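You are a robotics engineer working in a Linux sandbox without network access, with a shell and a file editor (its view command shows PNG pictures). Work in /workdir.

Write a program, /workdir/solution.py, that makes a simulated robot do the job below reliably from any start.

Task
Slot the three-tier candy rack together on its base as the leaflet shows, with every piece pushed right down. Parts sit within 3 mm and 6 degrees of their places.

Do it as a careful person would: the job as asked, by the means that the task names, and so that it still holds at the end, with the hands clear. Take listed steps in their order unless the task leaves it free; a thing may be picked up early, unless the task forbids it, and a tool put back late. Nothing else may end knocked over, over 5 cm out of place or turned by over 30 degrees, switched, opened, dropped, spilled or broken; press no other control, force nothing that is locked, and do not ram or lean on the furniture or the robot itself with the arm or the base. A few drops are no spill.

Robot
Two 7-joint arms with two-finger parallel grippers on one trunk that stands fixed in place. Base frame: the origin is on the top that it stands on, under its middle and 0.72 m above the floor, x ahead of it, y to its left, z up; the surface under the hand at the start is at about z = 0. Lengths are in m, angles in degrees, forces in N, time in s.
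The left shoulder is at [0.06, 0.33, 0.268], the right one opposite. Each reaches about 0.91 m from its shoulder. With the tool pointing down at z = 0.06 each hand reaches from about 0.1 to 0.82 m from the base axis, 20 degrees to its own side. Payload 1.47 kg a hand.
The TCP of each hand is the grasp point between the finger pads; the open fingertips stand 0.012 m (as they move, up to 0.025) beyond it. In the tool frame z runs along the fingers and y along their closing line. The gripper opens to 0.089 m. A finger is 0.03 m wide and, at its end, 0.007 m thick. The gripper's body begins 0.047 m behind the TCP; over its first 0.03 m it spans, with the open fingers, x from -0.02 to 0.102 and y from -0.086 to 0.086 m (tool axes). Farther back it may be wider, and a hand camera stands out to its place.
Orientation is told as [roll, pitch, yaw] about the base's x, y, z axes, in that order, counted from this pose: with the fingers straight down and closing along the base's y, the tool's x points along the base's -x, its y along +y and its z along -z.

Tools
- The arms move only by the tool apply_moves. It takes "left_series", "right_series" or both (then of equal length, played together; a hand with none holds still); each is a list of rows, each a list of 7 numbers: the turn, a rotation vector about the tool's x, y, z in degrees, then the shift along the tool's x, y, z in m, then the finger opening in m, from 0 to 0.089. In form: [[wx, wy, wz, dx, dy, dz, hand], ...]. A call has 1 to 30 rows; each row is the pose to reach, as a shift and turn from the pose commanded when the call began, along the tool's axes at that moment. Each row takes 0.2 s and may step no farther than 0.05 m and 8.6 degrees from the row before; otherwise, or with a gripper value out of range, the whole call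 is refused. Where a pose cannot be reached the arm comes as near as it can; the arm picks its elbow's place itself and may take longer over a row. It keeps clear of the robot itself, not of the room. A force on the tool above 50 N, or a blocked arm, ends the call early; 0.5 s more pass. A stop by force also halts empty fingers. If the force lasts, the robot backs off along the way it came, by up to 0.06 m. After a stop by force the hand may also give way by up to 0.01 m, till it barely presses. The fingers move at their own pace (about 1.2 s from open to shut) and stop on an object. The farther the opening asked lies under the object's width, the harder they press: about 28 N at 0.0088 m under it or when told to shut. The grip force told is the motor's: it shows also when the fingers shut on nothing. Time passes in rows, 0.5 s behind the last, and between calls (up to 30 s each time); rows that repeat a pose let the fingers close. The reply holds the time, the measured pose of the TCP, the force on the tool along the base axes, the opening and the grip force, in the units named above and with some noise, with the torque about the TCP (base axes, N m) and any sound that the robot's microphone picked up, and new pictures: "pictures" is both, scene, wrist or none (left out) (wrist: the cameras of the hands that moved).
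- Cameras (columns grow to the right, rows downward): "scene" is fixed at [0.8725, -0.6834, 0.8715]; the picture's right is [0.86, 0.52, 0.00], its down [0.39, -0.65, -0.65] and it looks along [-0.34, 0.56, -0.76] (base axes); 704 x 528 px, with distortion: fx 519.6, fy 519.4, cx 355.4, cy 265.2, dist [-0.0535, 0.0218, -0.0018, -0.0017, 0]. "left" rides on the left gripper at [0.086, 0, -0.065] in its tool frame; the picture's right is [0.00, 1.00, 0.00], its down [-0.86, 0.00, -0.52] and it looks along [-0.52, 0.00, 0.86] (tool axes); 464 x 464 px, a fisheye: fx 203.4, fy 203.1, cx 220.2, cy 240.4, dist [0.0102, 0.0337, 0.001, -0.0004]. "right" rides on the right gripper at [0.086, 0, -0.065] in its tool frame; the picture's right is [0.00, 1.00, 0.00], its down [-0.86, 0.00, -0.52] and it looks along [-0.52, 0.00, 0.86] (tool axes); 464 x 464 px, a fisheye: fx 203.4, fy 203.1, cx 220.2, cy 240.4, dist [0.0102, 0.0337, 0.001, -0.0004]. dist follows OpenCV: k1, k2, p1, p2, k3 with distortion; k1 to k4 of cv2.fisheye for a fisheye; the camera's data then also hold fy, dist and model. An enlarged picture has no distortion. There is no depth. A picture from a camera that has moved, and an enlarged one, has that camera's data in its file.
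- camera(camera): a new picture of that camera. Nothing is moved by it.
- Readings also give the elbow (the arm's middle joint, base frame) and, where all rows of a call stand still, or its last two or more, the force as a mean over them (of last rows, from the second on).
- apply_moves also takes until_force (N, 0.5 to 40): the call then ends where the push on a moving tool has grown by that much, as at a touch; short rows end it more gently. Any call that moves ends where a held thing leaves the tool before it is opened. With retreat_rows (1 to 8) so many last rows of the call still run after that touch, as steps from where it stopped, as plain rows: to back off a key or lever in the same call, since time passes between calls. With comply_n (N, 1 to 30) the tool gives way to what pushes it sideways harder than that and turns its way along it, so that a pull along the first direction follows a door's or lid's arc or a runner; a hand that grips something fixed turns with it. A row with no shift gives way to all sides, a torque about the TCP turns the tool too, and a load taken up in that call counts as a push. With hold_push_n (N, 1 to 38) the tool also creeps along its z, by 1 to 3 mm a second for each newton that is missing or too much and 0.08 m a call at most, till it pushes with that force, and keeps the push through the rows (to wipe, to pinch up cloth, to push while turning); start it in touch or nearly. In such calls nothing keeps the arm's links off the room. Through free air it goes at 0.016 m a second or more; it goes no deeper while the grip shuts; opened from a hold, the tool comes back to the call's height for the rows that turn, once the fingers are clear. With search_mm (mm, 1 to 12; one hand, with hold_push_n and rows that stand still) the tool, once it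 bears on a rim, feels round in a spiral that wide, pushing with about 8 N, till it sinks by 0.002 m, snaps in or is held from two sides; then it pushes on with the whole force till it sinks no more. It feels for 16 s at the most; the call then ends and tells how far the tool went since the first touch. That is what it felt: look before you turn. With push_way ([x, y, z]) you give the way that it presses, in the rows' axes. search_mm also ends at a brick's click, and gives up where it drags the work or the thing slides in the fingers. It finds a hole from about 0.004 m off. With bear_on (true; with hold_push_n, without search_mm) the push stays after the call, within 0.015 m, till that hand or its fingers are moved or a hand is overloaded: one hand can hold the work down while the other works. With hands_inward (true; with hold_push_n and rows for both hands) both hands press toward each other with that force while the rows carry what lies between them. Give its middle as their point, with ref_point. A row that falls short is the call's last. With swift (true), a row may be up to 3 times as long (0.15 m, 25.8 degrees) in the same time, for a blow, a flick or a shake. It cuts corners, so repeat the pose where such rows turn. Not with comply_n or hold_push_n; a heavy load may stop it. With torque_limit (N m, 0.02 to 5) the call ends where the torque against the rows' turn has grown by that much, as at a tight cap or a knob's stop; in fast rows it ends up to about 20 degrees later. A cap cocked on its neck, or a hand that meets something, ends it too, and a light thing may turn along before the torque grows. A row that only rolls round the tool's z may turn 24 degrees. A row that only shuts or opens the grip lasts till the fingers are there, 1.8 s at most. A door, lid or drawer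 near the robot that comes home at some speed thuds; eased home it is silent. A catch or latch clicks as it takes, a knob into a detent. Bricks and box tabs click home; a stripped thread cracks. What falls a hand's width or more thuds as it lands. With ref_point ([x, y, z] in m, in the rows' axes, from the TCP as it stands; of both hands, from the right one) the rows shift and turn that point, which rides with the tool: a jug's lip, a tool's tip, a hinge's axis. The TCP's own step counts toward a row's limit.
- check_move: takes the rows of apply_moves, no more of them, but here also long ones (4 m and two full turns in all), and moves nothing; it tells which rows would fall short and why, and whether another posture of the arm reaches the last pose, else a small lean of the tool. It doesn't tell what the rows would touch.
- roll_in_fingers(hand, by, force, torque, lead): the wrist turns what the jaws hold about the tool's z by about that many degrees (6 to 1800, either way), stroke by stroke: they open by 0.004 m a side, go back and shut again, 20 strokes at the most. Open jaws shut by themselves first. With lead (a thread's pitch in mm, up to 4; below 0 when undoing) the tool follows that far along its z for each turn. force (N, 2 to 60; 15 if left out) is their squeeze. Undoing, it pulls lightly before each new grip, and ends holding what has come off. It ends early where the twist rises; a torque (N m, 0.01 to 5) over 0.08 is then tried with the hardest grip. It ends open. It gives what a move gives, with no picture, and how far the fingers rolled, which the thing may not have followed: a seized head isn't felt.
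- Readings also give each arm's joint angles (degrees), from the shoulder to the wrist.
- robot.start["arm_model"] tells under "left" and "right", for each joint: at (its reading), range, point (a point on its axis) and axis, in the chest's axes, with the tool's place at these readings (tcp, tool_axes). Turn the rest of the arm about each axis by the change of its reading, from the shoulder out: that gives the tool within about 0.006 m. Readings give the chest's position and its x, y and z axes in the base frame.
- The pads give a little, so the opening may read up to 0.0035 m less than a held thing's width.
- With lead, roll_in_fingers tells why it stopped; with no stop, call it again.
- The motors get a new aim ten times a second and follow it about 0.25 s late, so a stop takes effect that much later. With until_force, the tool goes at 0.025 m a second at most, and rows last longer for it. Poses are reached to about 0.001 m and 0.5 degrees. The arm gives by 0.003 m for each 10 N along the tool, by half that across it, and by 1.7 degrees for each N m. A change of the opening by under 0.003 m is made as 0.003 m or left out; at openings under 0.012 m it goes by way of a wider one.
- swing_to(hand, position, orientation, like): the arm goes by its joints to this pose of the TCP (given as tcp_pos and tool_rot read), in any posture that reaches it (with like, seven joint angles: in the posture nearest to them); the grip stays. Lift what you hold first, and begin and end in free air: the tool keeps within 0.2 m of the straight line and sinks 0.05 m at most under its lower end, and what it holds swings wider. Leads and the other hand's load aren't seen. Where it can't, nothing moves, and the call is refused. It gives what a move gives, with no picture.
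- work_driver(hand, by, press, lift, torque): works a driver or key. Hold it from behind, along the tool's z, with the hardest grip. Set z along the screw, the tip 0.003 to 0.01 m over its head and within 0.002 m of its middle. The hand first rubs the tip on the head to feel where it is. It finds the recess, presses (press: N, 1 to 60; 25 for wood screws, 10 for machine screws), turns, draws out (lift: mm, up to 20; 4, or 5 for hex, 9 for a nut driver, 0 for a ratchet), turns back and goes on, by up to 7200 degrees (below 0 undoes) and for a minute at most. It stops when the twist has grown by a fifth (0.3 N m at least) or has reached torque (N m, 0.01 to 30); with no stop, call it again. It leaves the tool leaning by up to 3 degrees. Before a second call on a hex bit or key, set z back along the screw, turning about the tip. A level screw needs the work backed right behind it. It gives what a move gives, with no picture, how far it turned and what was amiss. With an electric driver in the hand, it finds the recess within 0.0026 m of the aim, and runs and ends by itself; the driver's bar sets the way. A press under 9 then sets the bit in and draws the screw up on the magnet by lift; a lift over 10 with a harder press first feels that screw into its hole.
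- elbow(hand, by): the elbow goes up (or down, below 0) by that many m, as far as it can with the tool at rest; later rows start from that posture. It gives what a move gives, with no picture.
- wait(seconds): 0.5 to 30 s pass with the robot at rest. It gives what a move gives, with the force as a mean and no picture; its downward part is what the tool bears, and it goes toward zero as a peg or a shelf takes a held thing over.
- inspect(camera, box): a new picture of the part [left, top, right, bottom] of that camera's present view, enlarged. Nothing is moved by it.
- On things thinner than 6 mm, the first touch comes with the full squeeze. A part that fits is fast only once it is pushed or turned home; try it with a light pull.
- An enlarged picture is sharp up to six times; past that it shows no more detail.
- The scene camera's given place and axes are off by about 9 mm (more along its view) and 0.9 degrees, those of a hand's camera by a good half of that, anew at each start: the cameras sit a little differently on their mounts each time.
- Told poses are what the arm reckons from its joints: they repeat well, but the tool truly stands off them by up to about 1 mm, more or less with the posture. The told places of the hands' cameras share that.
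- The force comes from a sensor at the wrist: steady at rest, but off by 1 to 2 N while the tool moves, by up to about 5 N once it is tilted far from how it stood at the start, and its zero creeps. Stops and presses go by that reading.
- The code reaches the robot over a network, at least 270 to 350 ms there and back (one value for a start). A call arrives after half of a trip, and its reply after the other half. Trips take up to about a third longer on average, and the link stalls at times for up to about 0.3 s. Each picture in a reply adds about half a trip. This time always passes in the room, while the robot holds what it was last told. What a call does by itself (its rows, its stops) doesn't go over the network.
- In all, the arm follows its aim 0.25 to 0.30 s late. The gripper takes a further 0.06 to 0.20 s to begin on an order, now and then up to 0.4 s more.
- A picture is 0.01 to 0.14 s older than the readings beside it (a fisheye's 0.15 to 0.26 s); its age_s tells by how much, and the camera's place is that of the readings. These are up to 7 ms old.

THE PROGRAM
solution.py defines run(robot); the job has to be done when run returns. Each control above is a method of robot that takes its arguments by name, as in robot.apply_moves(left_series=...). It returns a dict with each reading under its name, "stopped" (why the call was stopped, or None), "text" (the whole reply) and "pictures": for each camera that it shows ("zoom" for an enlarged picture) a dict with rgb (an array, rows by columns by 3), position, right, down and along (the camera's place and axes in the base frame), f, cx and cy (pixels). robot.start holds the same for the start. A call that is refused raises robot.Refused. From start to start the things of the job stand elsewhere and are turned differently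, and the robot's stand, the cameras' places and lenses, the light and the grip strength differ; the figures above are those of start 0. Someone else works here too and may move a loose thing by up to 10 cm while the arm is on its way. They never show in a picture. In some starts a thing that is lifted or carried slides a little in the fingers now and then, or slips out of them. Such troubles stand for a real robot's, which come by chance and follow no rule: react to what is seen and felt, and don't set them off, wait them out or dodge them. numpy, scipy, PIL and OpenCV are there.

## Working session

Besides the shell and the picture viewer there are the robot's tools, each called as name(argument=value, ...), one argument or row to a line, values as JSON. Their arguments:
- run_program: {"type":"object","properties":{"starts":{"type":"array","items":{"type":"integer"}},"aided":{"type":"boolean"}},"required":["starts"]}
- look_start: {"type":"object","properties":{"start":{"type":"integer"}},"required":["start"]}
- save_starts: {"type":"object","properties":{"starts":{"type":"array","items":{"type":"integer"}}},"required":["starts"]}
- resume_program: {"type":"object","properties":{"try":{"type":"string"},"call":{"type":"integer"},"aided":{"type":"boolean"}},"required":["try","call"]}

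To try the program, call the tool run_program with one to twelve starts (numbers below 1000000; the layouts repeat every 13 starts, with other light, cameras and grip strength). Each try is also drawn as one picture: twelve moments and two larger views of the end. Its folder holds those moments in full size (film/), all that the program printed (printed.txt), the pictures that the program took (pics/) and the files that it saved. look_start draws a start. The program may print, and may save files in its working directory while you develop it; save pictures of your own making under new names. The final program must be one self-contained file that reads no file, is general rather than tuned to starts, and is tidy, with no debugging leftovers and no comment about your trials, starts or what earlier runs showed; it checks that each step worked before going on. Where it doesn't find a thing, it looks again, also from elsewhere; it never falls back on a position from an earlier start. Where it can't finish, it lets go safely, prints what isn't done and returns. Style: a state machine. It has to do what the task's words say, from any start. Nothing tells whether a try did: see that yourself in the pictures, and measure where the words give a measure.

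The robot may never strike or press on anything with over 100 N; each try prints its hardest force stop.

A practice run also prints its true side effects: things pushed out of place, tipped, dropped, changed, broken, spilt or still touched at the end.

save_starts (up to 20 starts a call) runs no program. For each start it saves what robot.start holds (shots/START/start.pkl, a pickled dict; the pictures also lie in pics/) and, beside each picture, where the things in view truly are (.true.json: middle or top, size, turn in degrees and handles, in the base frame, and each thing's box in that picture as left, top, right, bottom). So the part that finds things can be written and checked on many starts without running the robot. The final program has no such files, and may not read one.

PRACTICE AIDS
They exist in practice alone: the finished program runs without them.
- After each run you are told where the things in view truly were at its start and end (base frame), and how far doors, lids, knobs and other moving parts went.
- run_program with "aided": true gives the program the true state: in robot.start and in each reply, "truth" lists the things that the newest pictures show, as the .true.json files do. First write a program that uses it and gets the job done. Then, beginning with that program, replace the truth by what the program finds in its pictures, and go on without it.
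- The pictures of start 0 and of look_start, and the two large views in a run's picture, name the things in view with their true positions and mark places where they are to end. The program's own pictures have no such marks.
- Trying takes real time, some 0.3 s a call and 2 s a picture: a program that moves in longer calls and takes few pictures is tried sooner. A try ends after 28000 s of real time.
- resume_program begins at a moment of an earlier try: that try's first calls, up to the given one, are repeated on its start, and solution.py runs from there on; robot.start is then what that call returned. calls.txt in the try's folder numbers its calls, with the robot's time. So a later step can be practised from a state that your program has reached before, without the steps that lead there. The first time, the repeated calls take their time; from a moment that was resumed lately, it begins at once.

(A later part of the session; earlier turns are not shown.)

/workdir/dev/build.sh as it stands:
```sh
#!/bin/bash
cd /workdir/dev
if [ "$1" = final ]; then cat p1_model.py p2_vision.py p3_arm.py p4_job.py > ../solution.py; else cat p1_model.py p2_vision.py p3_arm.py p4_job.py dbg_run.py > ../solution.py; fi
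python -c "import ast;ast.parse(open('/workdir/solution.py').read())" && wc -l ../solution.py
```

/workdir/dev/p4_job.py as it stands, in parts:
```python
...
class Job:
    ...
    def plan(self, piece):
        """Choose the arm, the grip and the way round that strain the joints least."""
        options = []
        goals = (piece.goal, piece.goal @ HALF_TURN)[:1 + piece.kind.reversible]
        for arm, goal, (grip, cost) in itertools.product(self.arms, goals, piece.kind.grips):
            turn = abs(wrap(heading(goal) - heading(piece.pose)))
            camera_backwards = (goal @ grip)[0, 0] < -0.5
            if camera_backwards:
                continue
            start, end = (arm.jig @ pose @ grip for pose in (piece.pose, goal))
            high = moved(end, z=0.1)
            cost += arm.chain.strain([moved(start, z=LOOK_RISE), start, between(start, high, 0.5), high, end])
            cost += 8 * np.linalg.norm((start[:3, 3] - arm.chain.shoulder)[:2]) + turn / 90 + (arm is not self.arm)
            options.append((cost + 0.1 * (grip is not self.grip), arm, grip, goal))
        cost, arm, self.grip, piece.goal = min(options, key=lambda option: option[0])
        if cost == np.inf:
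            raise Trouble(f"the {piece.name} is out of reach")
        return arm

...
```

```bash
cd /workdir/dev; sed -i 's|turn / 90 + (arm is not self.arm)|turn / 90 + 0.5 * (arm is not self.arm)|' p4_job.py; ./build.sh
```

```text
1143 ../solution.py
```

run_program(
  starts=[1,3],
  aided=true,
)

```text
start 1: the program ran to its end; ended at 66 s after 23 calls; force stops 0; side effects: none; picture: runs/011_start1/film.png
truly, at the start (base frame, m): stepped rack side middle [0.214, -0.15, 0.083], turned 45.0 degrees; stepped rack side middle [0.177, -0.113, 0.083], turned 45.0 degrees; slotted rack shelf middle [0.779, 0.134, 0.029], turned 45.0 degrees; slotted rack shelf middle [0.658, 0.254, 0.029], turned 45.0 degrees; slotted rack shelf middle [0.718, 0.194, 0.029], turned 45.0 degrees; rack lip middle [0.361, -0.297, 0.052], turned 45.0 degrees; rack lip middle [0.324, -0.26, 0.052], turned 45.0 degrees; rack lip middle [0.287, -0.223, 0.052], turned 45.0 degrees; rack header middle [0.25, -0.187, 0.07], turned 45.0 degrees; lane divider middle [0.536, 0.246, 0.033], turned 135.0 degrees; lane divider middle [0.569, 0.279, 0.033], turned 135.0 degrees; lane divider middle [0.601, 0.311, 0.033], turned 135.0 degrees; lane divider middle [0.634, 0.344, 0.033], turned 135.0 degrees; lane divider middle [0.666, 0.376, 0.033], turned 135.0 degrees; candy rack base middle [0.481, 0.007, 0.022], turned 45.0 degrees; rack jig board middle [0.481, 0.007, 0.023], turned 45.0 degrees
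truly, at the end (base frame, m): stepped rack side middle [0.214, -0.15, 0.083], turned 45.0 degrees; stepped rack side middle [0.177, -0.113, 0.083], turned 45.0 degrees; slotted rack shelf middle [0.779, 0.134, 0.029], turned 45.0 degrees; slotted rack shelf middle [0.658, 0.254, 0.029], turned 45.0 degrees; slotted rack shelf middle [0.718, 0.194, 0.029], turned 45.0 degrees; rack lip middle [0.361, -0.297, 0.052], turned 45.0 degrees; rack lip middle [0.324, -0.26, 0.052], turned 45.0 degrees; rack lip middle [0.287, -0.223, 0.052], turned 45.0 degrees; rack header middle [0.25, -0.187, 0.07], turned 45.0 degrees; lane divider middle [0.536, 0.246, 0.033], turned 135.0 degrees; lane divider middle [0.569, 0.279, 0.033], turned 135.0 degrees; lane divider middle [0.601, 0.311, 0.033], turned 135.0 degrees; lane divider middle [0.634, 0.344, 0.033], turned 135.0 degrees; lane divider middle [0.666, 0.376, 0.033], turned 135.0 degrees; candy rack leaflet middle [0.534, 0.482, 0.133], turned 48.0 degrees
   TEXT 21 approach left side left hand out of reach, approached as far as the arm can: row 3 (row 3: the arm would meet the other arm; short by 0.033 m and 0.0 degrees)
Stopped: the left arm cannot follow its path
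Not done: left side, right side, shelf 1, shelf 2, shelf 3, lip 1, lip 2, lip 3, header, divider 1, divider 2, divider 3, divider 4, divider 5

start 3: the program ran to its end; ended at 153 s after 74 calls; force stops 0; side effects: candy side2 is still touched; picture: runs/011_start3/film.png
truly, at the start (base frame, m): stepped rack side middle [0.457, -0.355, 0.083], turned 90.0 degrees; stepped rack side middle [0.405, -0.355, 0.083], turned 90.0 degrees; slotted rack shelf middle [0.656, 0.245, 0.029], turned 90.0 degrees; slotted rack shelf middle [0.486, 0.245, 0.029], turned 90.0 degrees; slotted rack shelf middle [0.571, 0.245, 0.029], turned 90.0 degrees; rack lip middle [0.665, -0.355, 0.052], turned 90.0 degrees; rack lip middle [0.613, -0.355, 0.052], turned 90.0 degrees; rack lip middle [0.561, -0.355, 0.052], turned 90.0 degrees; rack header middle [0.509, -0.355, 0.07], turned 90.0 degrees; lane divider middle [0.405, 0.153, 0.033], turned 180.0 degrees; lane divider middle [0.405, 0.199, 0.033], turned 180.0 degrees; lane divider middle [0.405, 0.245, 0.033], turned 180.0 degrees; lane divider middle [0.405, 0.291, 0.033], turned 180.0 degrees; lane divider middle [0.405, 0.337, 0.033], turned 180.0 degrees; candy rack leaflet middle [0.227, 0.277, 0.133], turned 88.0 degrees; candy rack base middle [0.535, -0.055, 0.022], turned 90.0 degrees
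truly, at the end (base frame, m): stepped rack side middle [0.457, -0.355, 0.083], turned 90.0 degrees; stepped rack side middle [0.371, -0.549, 0.332], turned 145.0 degrees; slotted rack shelf middle [0.656, 0.245, 0.029], turned 90.0 degrees; slotted rack shelf middle [0.486, 0.245, 0.029], turned 90.0 degrees; slotted rack shelf middle [0.571, 0.245, 0.029], turned 90.0 degrees; rack lip middle [0.665, -0.355, 0.052], turned 90.0 degrees; rack lip middle [0.613, -0.355, 0.052], turned 90.0 degrees; rack lip middle [0.561, -0.355, 0.052], turned 90.0 degrees; rack header middle [0.509, -0.355, 0.07], turned 90.0 degrees; lane divider middle [0.405, 0.153, 0.033], turned 180.0 degrees; lane divider middle [0.405, 0.199, 0.033], turned 180.0 degrees; lane divider middle [0.405, 0.245, 0.033], turned 180.0 degrees; lane divider middle [0.405, 0.291, 0.033], turned 180.0 degrees; lane divider middle [0.405, 0.337, 0.033], turned 180.0 degrees; painted trim middle [0.37, 0.76, 0.189], turned -90.0 degrees; routing template middle [0.22, 0.76, 0.189], turned -90.0 degrees
left side: it stops 11 mm above its seat
left side: it stops 11 mm above its seat
left side: it stops 11 mm above its seat
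left side: it stops 11 mm above its seat
left side: it stops 11 mm above its seat
left side: it stops 11 mm above its seat
left side: it stops 11 mm above its seat
left side: it stops 12 mm above its seat
left side: it stops 11 mm above its seat
Stopped: the left side would not go into place
Not done: left side, right side, shelf 1, shelf 2, shelf 3, lip 1, lip 2, lip 3, header, divider 1, divider 2, divider 3, divider 4, divider 5
```

```bash
cd /workdir; ls runs
```

```text
002_start1
003_start1
004_start0
005_start0
006_start0
008_start0
009_start0
010_start1
010_start2
010_start3
010_start4
010_start5
010_start6
011_start1
011_start3
```

```bash
cd /workdir; cat runs/011_start1/notes.txt; head -50 runs/011_start3/notes.txt; ls runs/011_start3/pics | head -40 | tr '\n' ' '
```

```text
1 survey  0  cpu 3.8
1 calibrate  28.8 right mount [2.19, 2.65, -2.05, -0.06, -0.16, 0.4] jig err [-1.2, 0.53, -0.5, -0.02, 0.01, 0.1] cpu 1.8
10 calibrate  52.4 left mount [-1.61, 3.7, -1.75, 0.57, -0.11, -0.22] jig err [-0.73, -0.47, -2.04, -0.01, 0.06, 0.06] cpu 1.8
18 choose  52.4  cpu 0.0
      match side [-0.1 -0.8 -0.5 -0.1 -0.  -0.1] err [0.3 0.4 0.5 0.3 0.3 0.1] sup 0.63 slots 0.00 seen 0.44
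18 find left side 59.2 l [-130.8 -299.9   -1.5] -90.1 cpu 0.1
   TEXT 21 approach left side left hand out of reach, approached as far as the arm can: row 3 (row 3: the arm would meet the other arm; short by 0.033 m and 0.0 degrees)
21 approach left side 61.0 l [-130.8 -299.9   -1.5] -90.1 cpu 0.0
22 give_up left side 61.0  cpu 0.0
22 finish left side 65.8  cpu 0.0
1 survey  0  cpu 3.8
1 calibrate  29.4 right mount [-0.89, 1.59, -2.74, 0.3, -0.1, -0.64] jig err [-1.16, -0.42, -0.39, 0.01, -0.01, 0.18] cpu 1.7
10 calibrate  53.0 left mount [1.58, -4.93, -5.18, 0.39, -0.11, 0.58] jig err [0.31, 0.04, 0.21, -0.04, -0.05, -0.01] cpu 1.7
18 choose  53.0  cpu 0.0
      match side [-0.6 -0.5 -0.3  0.   0.  -0.2] err [0.3 0.4 0.4 0.3 0.3 0.1] sup 0.72 slots 0.00 seen 0.44
18 find left side 62.4 r [-130.5 -299.4   -1.3] -90.2 cpu 0.1
      match side [-1.  -0.6  0.1  0.1 -0.   0.1] err [0.2 0.2 0.3 0.2 0.1 0.1] sup 0.63 slots 0.00 seen 0.43
22 approach left side 64.7 r [-131.1 -298.4   -1.2] -90.1 cpu 0.1
      match side [-0.4 -0.1 -1.1  0.   0.3  0.2] err [0.1 0.3 0.3 0.2 0.1 0.1] sup 0.23 slots 0.00 seen 0.27
23 grasp left side 70.5 hold [-0.2 -0.1 -1.2 -0.1  0.4  0. ] at [-131.3 -398.    -2.3    0.2    0.3  -89.9] F [-0.7  0.1  0.4] true-est [ 0.5 -0.9  1.7] tilt 0 cpu 0.1
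      match side [ 0.1 -0.7 -1.   0.   0.   0.8] err [0.1 0.3 0.2 0.2 0.1 0.1] sup 0.30 slots 0.00 seen 0.28
26 transport left side 76.7 hold [-0.2 -0.8 -2.2 -0.1  0.5  0.8] at [ -0.1  -0.9 155.3   0.   -0.1   0.8] F [-0.5 -0.2 -1.1] true-est [0.7 0.4 4.1] tilt 1 cpu 0.1
      match side [-0.1 -0.2  0.6 -0.1  0.1  0. ] err [0.1 0.2 0.2 0.1 0.1 0.1] sup 0.30 slots 0.00 seen 0.28
28 align left side 80.4 hold [-0.2 -1.  -1.5 -0.1  0.6  0.9] at [ 0.1  0.  24.6 -0.1 -0.  -0.1] F [-0.4 -0.1 -1. ] true-est [1.4 0.4 2.7] tilt 1 cpu 0.1
30 insert left side 86.4 hold [-0.2 -1.  -1.5 -0.1  0.6  0.9] at [ 0.7  0.7 21.5  0.1  0.7 -0. ] F [-0.6 -0.2 -1.3] true-est [1.2 0.8 2.8] tilt 1 cpu 0.0
      match side [-0.5 -0.3 -0.7 -0.   0.4  0.3] err [0.1 0.2 0.2 0.2 0.1 0.1] sup 0.30 slots 0.00 seen 0.28
33 align left side 88.3 hold [-0.7 -1.4 -2.2 -0.2  1.   1.1] at [ 0.1  0.5 24.   0.2  0.4  0.3] F [-0.4  0.  -1. ] true-est [1.  1.2 3.3] tilt 0 cpu 0.1
35 insert left side 94.1 hold [-0.7 -1.4 -2.2 -0.2  1.   1.1] at [ 1.   0.5 20.7  0.1  0.3  0.1] F [-0.8 -0.2 -1.3] true-est [1.2 1.  3.6] tilt 0 cpu 0.0
      match side [-0.4 -0.3  0.  -0.   0.3  0.3] err [0.1 0.2 0.2 0.1 0.1 0.1] sup 0.32 slots 0.00 seen 0.27
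38 align left side 96.0 hold [-1.1 -1.7 -2.2 -0.2  1.3  1.5] at [ 0.2  0.1 23.6 -0.2  0.2  0.4] F [-0.3 -0.2 -1.2] true-est [1.2 1.1 3.7] tilt 0 cpu 0.1
40 insert left side 101.8 hold [-1.1 -1.7 -2.2 -0.2  1.3  1.5] at [ 0.5  0.8 20.9  0.2  0.6 -0. ] F [-0.3 -0.1 -1.4] true-est [1.5 0.8 3.4] tilt 1 cpu 0.0
      match side [-0.4 -0.   0.6  0.   0.4  0. ] err [0.1 0.2 0.2 0.1 0.1 0.1] sup 0.34 slots 0.00 seen 0.27
43 align left side 103.7 hold [-1.5 -1.7 -1.6 -0.2  1.7  1.5] at [-0.6 -0.1 24.6 -0.1  0.6  0. ] F [-0.4  0.  -1.1] true-est [1.5 1.4 2.8] tilt 0 cpu 0.1
45 insert left side 109.7 hold [-1.5 -1.7 -1.6 -0.2  1.7  1.5] at [ 0.6  0.2 21.9  0.1  0.6  0.2] F [-0.5  0.  -1.3] true-est [1.3 1.3 2.4] tilt 1 cpu 0.0
      match side [-0.7  0.   0.2  0.   0.7  0.1] err [0.1 0.2 0.2 0.1 0.1 0.1] sup 0.33 slots 0.00 seen 0.27
48 align left side 111.6 hold [-2.2 -1.8 -1.4 -0.2  2.3  1.5] at [-1.4  0.4 24.1  0.2  0.5  0.2] F [-0.5 -0.3 -1.4] true-est [1.4 1.2 3.2] tilt 0 cpu 0.1
50 insert left side 117.7 hold [-2.2 -1.8 -1.4 -0.2  2.3  1.5] at [ 0.8  0.7 21.8  0.4  0.2 -0.1] F [-0.3  0.1 -1.3] true-est [1.5 1.1 2.5] tilt 1 cpu 0.0
      match side [-0.4 -0.  -0.  -0.   0.3  0. ] err [0.1 0.2 0.2 0.1 0.1 0.1] sup 0.34 slots 0.00 seen 0.27
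53 align left side 119.5 hold [-2.6 -1.8 -1.4 -0.2  2.6  1.6] at [ 0.3 -0.1 24.2  0.1  0.1  0. ] F [-0.6 -0.2 -1.2] true-est [1.1 1.6 3.2] tilt 0 cpu 0.1
55 insert left side 125.3 hold [-2.6 -1.8 -1.4 -0.2  2.6  1.6] at [ 0.4  1.3 21.9  0.2  0.4  0. ] F [-0.6 -0.5 -1.2] true-est [1.7 1.3 2.5] tilt 0 cpu 0.0
      match side [-0.5  0.   0.1 -0.   0.4 -0. ] err [0.1 0.2 0.2 0.1 0.1 0.1] sup 0.36 slots 0.00 seen 0.27
58 align left side 127.2 hold [-3.  -1.8 -1.3 -0.2  3.   1.5] at [-0.6  0.5 24.4 -0.2  0.4 -0. ] F [-0.5 -0.3 -1.1] true-est [1.7 0.7 3. ] tilt 0 cpu 0.1
60 insert left side 133.2 hold [-3.  -1.8 -1.3 -0.2  3.   1.5] at [ 0.1  1.1 21.1  0.1  0.7  0.2] F [-0.3  0.  -1.7] true-est [0.8 1.3 2.3] tilt 1 cpu 0.0
      match side [-0.6 -0.1  0.3  0.   0.5  0. ] err [0.1 0.2 0.2 0.1 0.1 0.1] sup 0.36 slots 0.00 seen 0.27
63 align left side 135.1 hold [-3.6 -1.9 -1.  -0.2  3.5  1.6] at [-0.6  0.1 24.4  0.2  0.4  0.2] F [-0.4 -0.2 -1.4] true-est [1.7 1.6 1.9] tilt 1 cpu 0.1
65 insert left side 141.2 hold [-3.6 -1.9 -1.  -0.2  3.5  1.6] at [ 0.4  0.2 22.3 -0.1  0.3  0.3] F [-0.4 -0.3 -1.4] true-est [0.8 1.1 3. ] tilt 0 cpu 0.0
      match side [-0.2  0.1 -0.2  0.   0.2 -0. ] err [0.1 0.2 0.2 0.1 0.1 0.1] sup 0.37 slots 0.00 seen 0.27
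68 align left side 143.0 hold [-3.9 -1.8 -1.2 -0.2  3.7  1.5] at [-0.   0.9 23.9  0.1 -0.1  0.3] F [-0.5  0.2 -1.5] true-est [0.6 0.7 2.5] tilt 1 cpu 0.1
70 insert left side 148.9 hold [-3.9 -1.8 -1.2 -0.2  3.7  1.5] at [ 0.5  0.5 21.7  0.1  0.5 -0.1] F [-0.5 -0.2 -1.1] true-est [1.5 1.1 2.7] tilt 1 cpu 0.0
73 give_up left side 148.9  cpu 0.0
73 finish left side 153.2  cpu 0.0
000_left.json 000_left.png 000_right.json 000_right.png 000_scene.json 000_scene.png 007_right.json 007_right.png 008_right.json 008_right.png 009_right.json 009_right.png 011_right.json 011_right.png 012_right.json 012_right.png 018_left.json 018_left.png 019_left.json 019_left.png 021_left.json 021_left.png 022_left.json 022_left.png 024_left.json 024_left.png 030_right.json 030_right.png 031_right.json 031_right.png 034_right.json 034_right.png 035_zoom.json 035_zoom.png 036_right.json 036_right.png 038_zoom.json 038_zoom.png 039_right.json 039_right.png 
```

View /workdir/runs/011_start3/film.png

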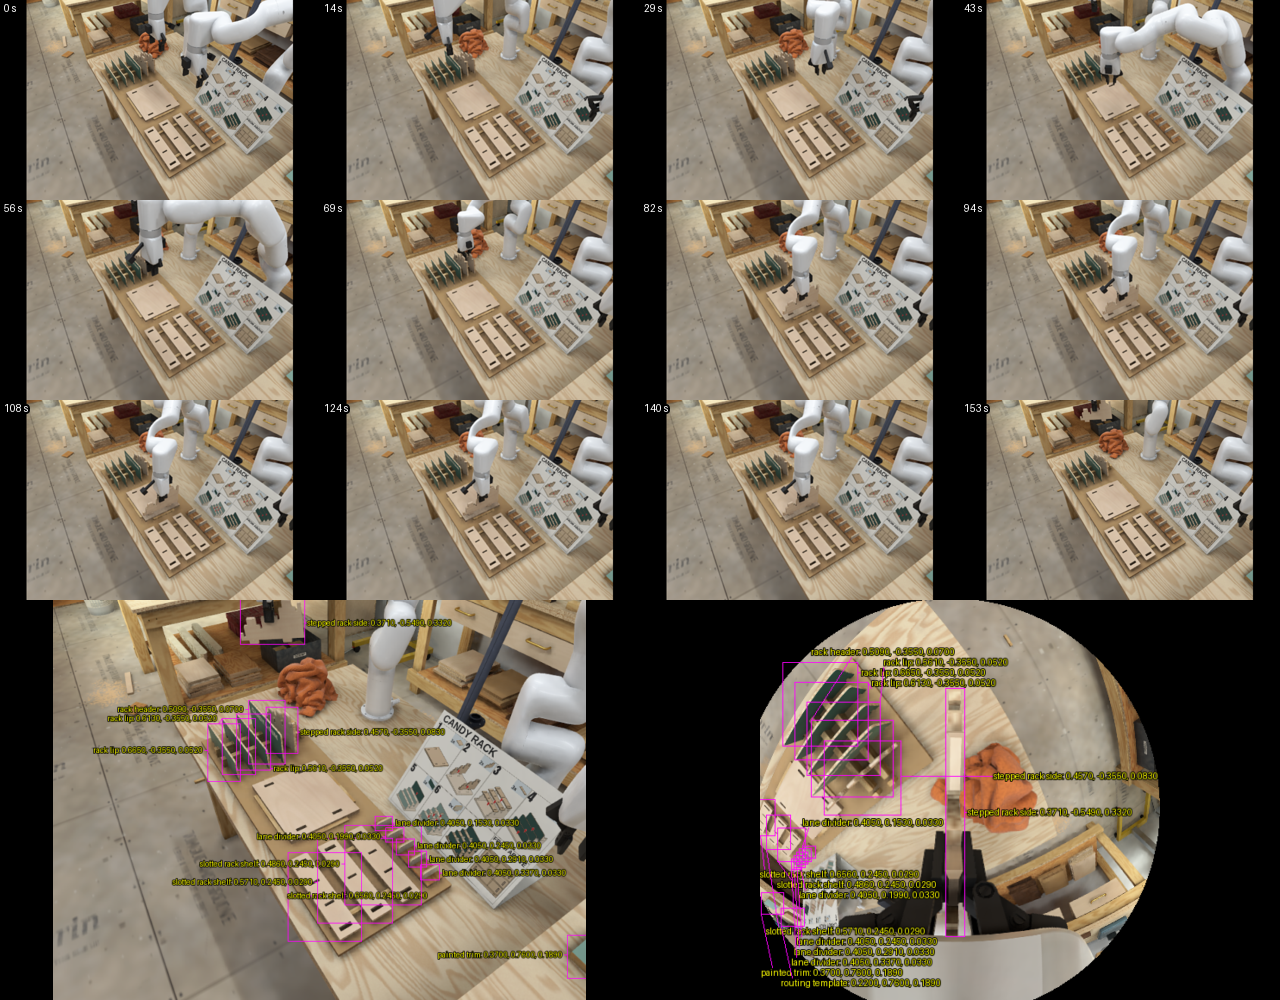

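```bash
cd /workdir/dev; ls -la; cat build.sh; cat p1_model.py
```

```text
total 180
drwxr-xr-x 2 agent agent  4096 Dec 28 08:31 .
drwxr-xr-x 7 agent agent  4096 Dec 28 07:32 ..
-rwxr-xr-x 1 agent agent   301 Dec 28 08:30 build.sh
-rw-r--r-- 1 agent agent   501 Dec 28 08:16 cal8.pkl
-rw-r--r-- 1 agent agent  2124 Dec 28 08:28 dbg.py
-rw-r--r-- 1 agent agent  6086 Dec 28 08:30 dbg_run.py
-rw-r--r-- 1 agent agent   618 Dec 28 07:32 e1.py
-rw-r--r-- 1 agent agent  1519 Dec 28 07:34 e2.py
-rw-r--r-- 1 agent agent  1914 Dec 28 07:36 e3.py
-rw-r--r-- 1 agent agent  6896 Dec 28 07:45 e4.py
-rw-r--r-- 1 agent agent  2564 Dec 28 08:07 e5.py
-rw-r--r-- 1 agent agent  4311 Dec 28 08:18 e6.py
-rw-r--r-- 1 agent agent  1223 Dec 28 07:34 kin0.py
-rw-r--r-- 1 agent agent  1935 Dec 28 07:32 lib0.py
-rw-r--r-- 1 agent agent  1114 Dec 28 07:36 lib1.py
-rw-r--r-- 1 agent agent  9487 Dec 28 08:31 p1_model.py
-rw-r--r-- 1 agent agent 14486 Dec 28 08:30 p2_vision.py
-rw-r--r-- 1 agent agent  8040 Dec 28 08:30 p3_arm.py
-rw-r--r-- 1 agent agent 18423 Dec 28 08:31 p4_job.py
-rw-r--r-- 1 agent agent  1101 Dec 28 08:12 t1.py
-rw-r--r-- 1 agent agent   903 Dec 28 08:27 t10.py
-rw-r--r-- 1 agent agent   744 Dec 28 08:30 t11.py
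-rw-r--r-- 1 agent agent  1332 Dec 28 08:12 t2.py
-rw-r--r-- 1 agent agent   496 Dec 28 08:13 t3.py
-rw-r--r-- 1 agent agent   243 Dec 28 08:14 t4.py
-rw-r--r-- 1 agent agent  1306 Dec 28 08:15 t5.py
-rw-r--r-- 1 agent agent  1249 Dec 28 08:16 t6.py
-rw-r--r-- 1 agent agent  1437 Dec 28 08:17 t7.py
-rw-r--r-- 1 agent agent  1373 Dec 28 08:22 t8.py
-rw-r--r-- 1 agent agent   744 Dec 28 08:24 t9.py
-rw-r--r-- 1 agent agent  2003 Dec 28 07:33 vis0.py
#!/bin/bash
cd /workdir/dev
if [ "$1" = final ]; then cat p1_model.py p2_vision.py p3_arm.py p4_job.py > ../solution.py; else cat p1_model.py p2_vision.py p3_arm.py p4_job.py dbg_run.py > ../solution.py; fi
python -c "import ast;ast.parse(open('/workdir/solution.py').read())" && wc -l ../solution.py
"""Slot the three-tier candy rack together on its base.

Every piece is found with the wrist cameras by fitting its outline to the picture, gripped, measured
again in the hand over its place, lowered with a compliant, force-limited push and checked afterwards.

Jig frame: origin in the middle of the base's top, x towards the rack's front, y to the left, z up.
"""
import itertools

import cv2
import numpy as np
from scipy.spatial.transform import Rotation

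MM = 1e-3
DEG = np.pi / 180
EX, EY, EZ = np.eye(3)


# ---------------------------------------------------------------- poses

def frame(position=(0, 0, 0), yaw=0.0, pitch=0.0, roll=0.0):
    """A 4 x 4 pose from a position and angles in degrees."""
    pose = np.eye(4)
    pose[:3, :3] = Rotation.from_euler("xyz", [roll, pitch, yaw], degrees=True).as_matrix()
    pose[:3, 3] = position
    return pose


def nudge(six):
    """A pose from a shift in mm and a rotation vector in degrees."""
    pose = np.eye(4)
    pose[:3, :3] = cv2.Rodrigues(np.asarray(six[3:6], float) * DEG)[0]
    pose[:3, 3] = np.asarray(six[:3]) * MM
    return pose


def as_nudge(pose):
    return np.r_[pose[:3, 3] / MM, Rotation.from_matrix(pose[:3, :3]).as_rotvec(degrees=True)]


def inverse(pose):
    back = np.eye(4)
    back[:3, :3] = pose[:3, :3].T
    back[:3, 3] = -pose[:3, :3].T @ pose[:3, 3]
    return back


def carry(pose, points):
    return np.asarray(points) @ pose[:3, :3].T + pose[:3, 3]


def moved(pose, x=0.0, y=0.0, z=0.0):
    """The pose shifted along the axes of the frame that it is given in."""
    return frame((x, y, z)) @ pose


def heading(pose):
    return np.degrees(np.arctan2(pose[1, 0], pose[0, 0]))


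def wrap(angle):
    return (angle + 180) % 360 - 180


def unit(vector):
    return np.asarray(vector, float) / np.linalg.norm(vector)


POINTING_DOWN = frame(pitch=180)
CAMERA_MOUNT = frame((0.086, 0, -0.065), yaw=90, roll=-31.15)


def tool(position, yaw, pitch=0.0):
    """The pose of a tool that points down, in the angles that the robot tells."""
    return frame(position, yaw, pitch) @ POINTING_DOWN


# ---------------------------------------------------------------- the kit's shapes (mm)

class Shape:
    """Points along the visible edges of a piece, and boxes that fill it and can hide other things."""

    def __init__(self, name):
        self.name = name
        self.rows, self.box_list = [], []

    def edge(self, start, end, normal_a, normal_b, dark_side=(0, 0, 0), spacing=3.0):
        start, end = np.array(start, float), np.array(end, float)
        length = np.linalg.norm(end - start)
        margin = min(1.5, 0.3 * length)
        count = int(round((length - 2 * margin) / spacing)) + 1
        way = (end - start) / length
        for s in np.linspace(margin, length - margin, count) if count > 1 else [length / 2]:
            self.rows.append([(start + s * way) * MM, way, unit(normal_a), unit(normal_b), dark_side])

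    def box(self, x, y, z):
        self.box_list.append(np.array([x, y, z], float).T * MM)

    def slab(self, length, width, thickness, slots):
        """A flat board, top at z = 0, with dark slots given as (x, y, size in x, size in y)."""
        for x, y, dx, dy, sign in [(0, 0, length, width, 1)] + [(*slot, -1) for slot in slots]:
            for out, along, a, b in ((EX, EY, dx, dy), (-EX, EY, dx, dy), (EY, EX, dy, dx), (-EY, EX, dy, dx)):
                middle = np.array([x, y, 0]) + out * a / 2
                self.edge(middle - along * b / 2, middle + along * b / 2, EZ, sign * out,
                          -out if sign < 0 else (0, 0, 0), 4.0 if sign > 0 else 1.5)
        self.box((-length / 2, length / 2), (-width / 2, width / 2), (-thickness, 0))

    def plate(self, outline, thickness, spacing=3.0):
        """An upright board from its outline in x and z, counter-clockwise; None skips a stretch."""
        corners = [None if c is None else np.array([c[0], 0.0, c[1]]) for c in outline]
        half = EY * thickness / 2
        for before, a, b in zip(corners[-1:] + corners, corners, corners[1:] + corners[:1]):
            if a is None or b is None:
                continue
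            out = np.cross(EY, unit(b - a))
            if before is not None and np.cross(EY, a - before) @ (b - a) < 0:
                self.edge(a - half, a + half, np.cross(EY, a - before), out, spacing=0.8)
            for sign in (1, -1):
                self.edge(a + sign * half, b + sign * half, sign * EY, out, spacing=spacing)

    def tab(self, x, width, thickness, root, tip, chamfer=(1.5, 3.0)):
        """A tongue with a chamfered end."""
        up = EZ * np.sign(tip - root)
        neck = tip - chamfer[1] * up[2]
        for out, along, a, b in ((EX, EY, width, thickness), (-EX, EY, width, thickness),
                                 (EY, EX, thickness, width), (-EY, EX, thickness, width)):
            slope = out * chamfer[1] + up * chamfer[0]
            low = np.array([x, 0, neck]) + out * a / 2
            high = np.array([x, 0, tip]) + out * (a / 2 - chamfer[0])
            self.edge(low - along * b / 2, low + along * b / 2, out, slope, spacing=2.0)
            self.edge(high - along * (b / 2 - chamfer[0]), high + along * (b / 2 - chamfer[0]), up, slope, spacing=2.0)
        for sx in (1, -1):
            for sy in (1, -1):
                corner = np.array([x + sx * width / 2, sy * thickness / 2, 0])
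                self.edge(corner + EZ * root, corner + EZ * neck, sx * EX, sy * EY, spacing=2.0)
        self.box((x - width / 2, x + width / 2), (-thickness / 2, thickness / 2), sorted((root, neck)))

    def done(self):
        self.points, self.ways, self.normal_a, self.normal_b, self.dark = np.array(self.rows, float).transpose(1, 0, 2)
        self.rounded = np.sum(self.normal_a * self.normal_b, 1) > 0.95
        self.boxes = np.array(self.box_list)
        return self


SIDE_Y = 100.0
FEET_X = (-50.0, 65.0)
FOOT_DEPTH = 14.0
TIER_X = (62.0, 0.0, -62.0)
TIER_Z = (50.0, 75.0, 100.0)
TAB_HEIGHT = 24.0
SHELF_THICKNESS = 9.0
NOTCH_X = (93.0, 31.0, -31.0, -93.0)
NOTCH_Z = (12.0, 37.0, 62.0, 87.0)
NOTCH_DEPTH = 12.0
LANE_Y = 33.3
DIVIDER_TAB = 8.0


def base_shape():
    shape = Shape("base")
    shape.slab(220, 250, 15, [(x, y, 30.6, 9.6) for x in FEET_X for y in (-SIDE_Y, SIDE_Y)])
    return shape.done()


def shelf_shape(name, lanes):
    shape = Shape(name)
    shape.slab(240, 55, SHELF_THICKNESS,
               [(x, 0, 9.6, 30.6) for x in (-SIDE_Y, SIDE_Y)] + [(x, 0, 6.6, 24.6) for x in lanes])
    return shape.done()


def side_shape():
    shape = Shape("side")
    outline = [(108, 0), (108, 24), (98.3, 24), (96.3, 21), (96.3, NOTCH_Z[0]), (89.7, NOTCH_Z[0])]
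    for x, z, notch in zip(TIER_X, TIER_Z, NOTCH_Z[1:]):
        outline += [(x + 27.7, z - 3), (x + 25.7, z), (x + 15, z), None, (x - 15, z), (x - 25.7, z),
                    (x - 27.7, z - 3), (x - 27.7, notch), (x - 34.3, notch)]
        shape.box((x - 27.7, x + 27.7), (-4.5, 4.5), (0, z - 1))
        shape.box((x - 34.3, x - 27.7), (-4.5, 4.5), (0, notch))
        shape.tab(x, 30, 9, z, z + TAB_HEIGHT)
    outline += [(-96.3, 109), (-98.3, 112), (-108, 112), (-108, 0)]
    for x in FEET_X:
        outline += [(x - 15, 0), None, (x + 15, 0)]
        shape.tab(x, 30, 9, 0, -FOOT_DEPTH)
    shape.plate(outline, 9)
    shape.box((96.3, 108), (-4.5, 4.5), (0, 23))
    shape.box((89.7, 96.3), (-4.5, 4.5), (0, NOTCH_Z[0]))
    shape.box((-108, -96.3), (-4.5, 4.5), (0, 111))
    return shape.done()


def rounded_top(half_length, height, radius):
    arc = [(half_length - radius + radius * np.cos(a), height - radius + radius * np.sin(a))
           for a in np.linspace(0, np.pi / 2, 7)]
    return arc + [(-x, z) for x, z in arc[::-1]]


def panel_shape(name, height):
    shape = Shape(name)
    outline = [(120, 0)] + rounded_top(120, height, 10) + [(-120, 0)]
    for x in (-SIDE_Y, SIDE_Y):
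        outline += [(x - 7, 0), (x - 5, 3), (x - 5, NOTCH_DEPTH), (x + 5, NOTCH_DEPTH), (x + 5, 3), (x + 7, 0)]
    shape.plate(outline, 6)
    shape.box((-120, 120), (-3, 3), (NOTCH_DEPTH, height - 8))
    shape.box((-113, 113), (-3, 3), (NOTCH_DEPTH, height))
    shape.box((-94, 94), (-3, 3), (0, NOTCH_DEPTH))
    shape.height = height
    return shape.done()


def divider_shape():
    shape = Shape("divider")
    shape.plate([(26, 0)] + rounded_top(26, 26, 8) + [(-26, 0), (-12, 0), None, (12, 0)], 6, spacing=1.5)
    shape.tab(0, 24, 6, 0, -DIVIDER_TAB, (1.5, 2.5))
    shape.box((-26, 26), (-3, 3), (0, 20))
    shape.box((-20, 20), (-3, 3), (0, 26))
    return shape.done()


BASE = base_shape()
SIDE = side_shape()
SHELF = shelf_shape("two-slot shelf", (-LANE_Y, LANE_Y))
TOP_SHELF = shelf_shape("one-slot shelf", (0,))
LIP = panel_shape("lip", 75)
HEADER = panel_shape("header", 112)
DIVIDER = divider_shape()


def gripper_boxes(gap):
    """Boxes round the fingers and the gripper's body, in the tool frame."""
    half = gap / 2 / MM
    tip = 25.5 - 13 * (gap / 0.089) ** 2
    boxes = [((-42, 42), (-62, 62), (-200, -52))]
    for sign in (1, -1):
        boxes.append(((-16, 16), sorted((sign * (half - 0.3), sign * (half + 9))), (tip - 42, tip + 0.5)))
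        boxes.append(((-10, 10), sorted((sign * half, sign * (half + 15))), (tip - 42, tip - 6)))
        boxes.append(((-16, 16), sorted((sign * half, sign * (half + 21))), (-60, tip - 39)))
        boxes.append(((-16, 16), sorted((sign * 5, sign * (half + 55))), (-100, tip - 62)))
    return np.array(boxes, float).transpose(0, 2, 1) * MM
```

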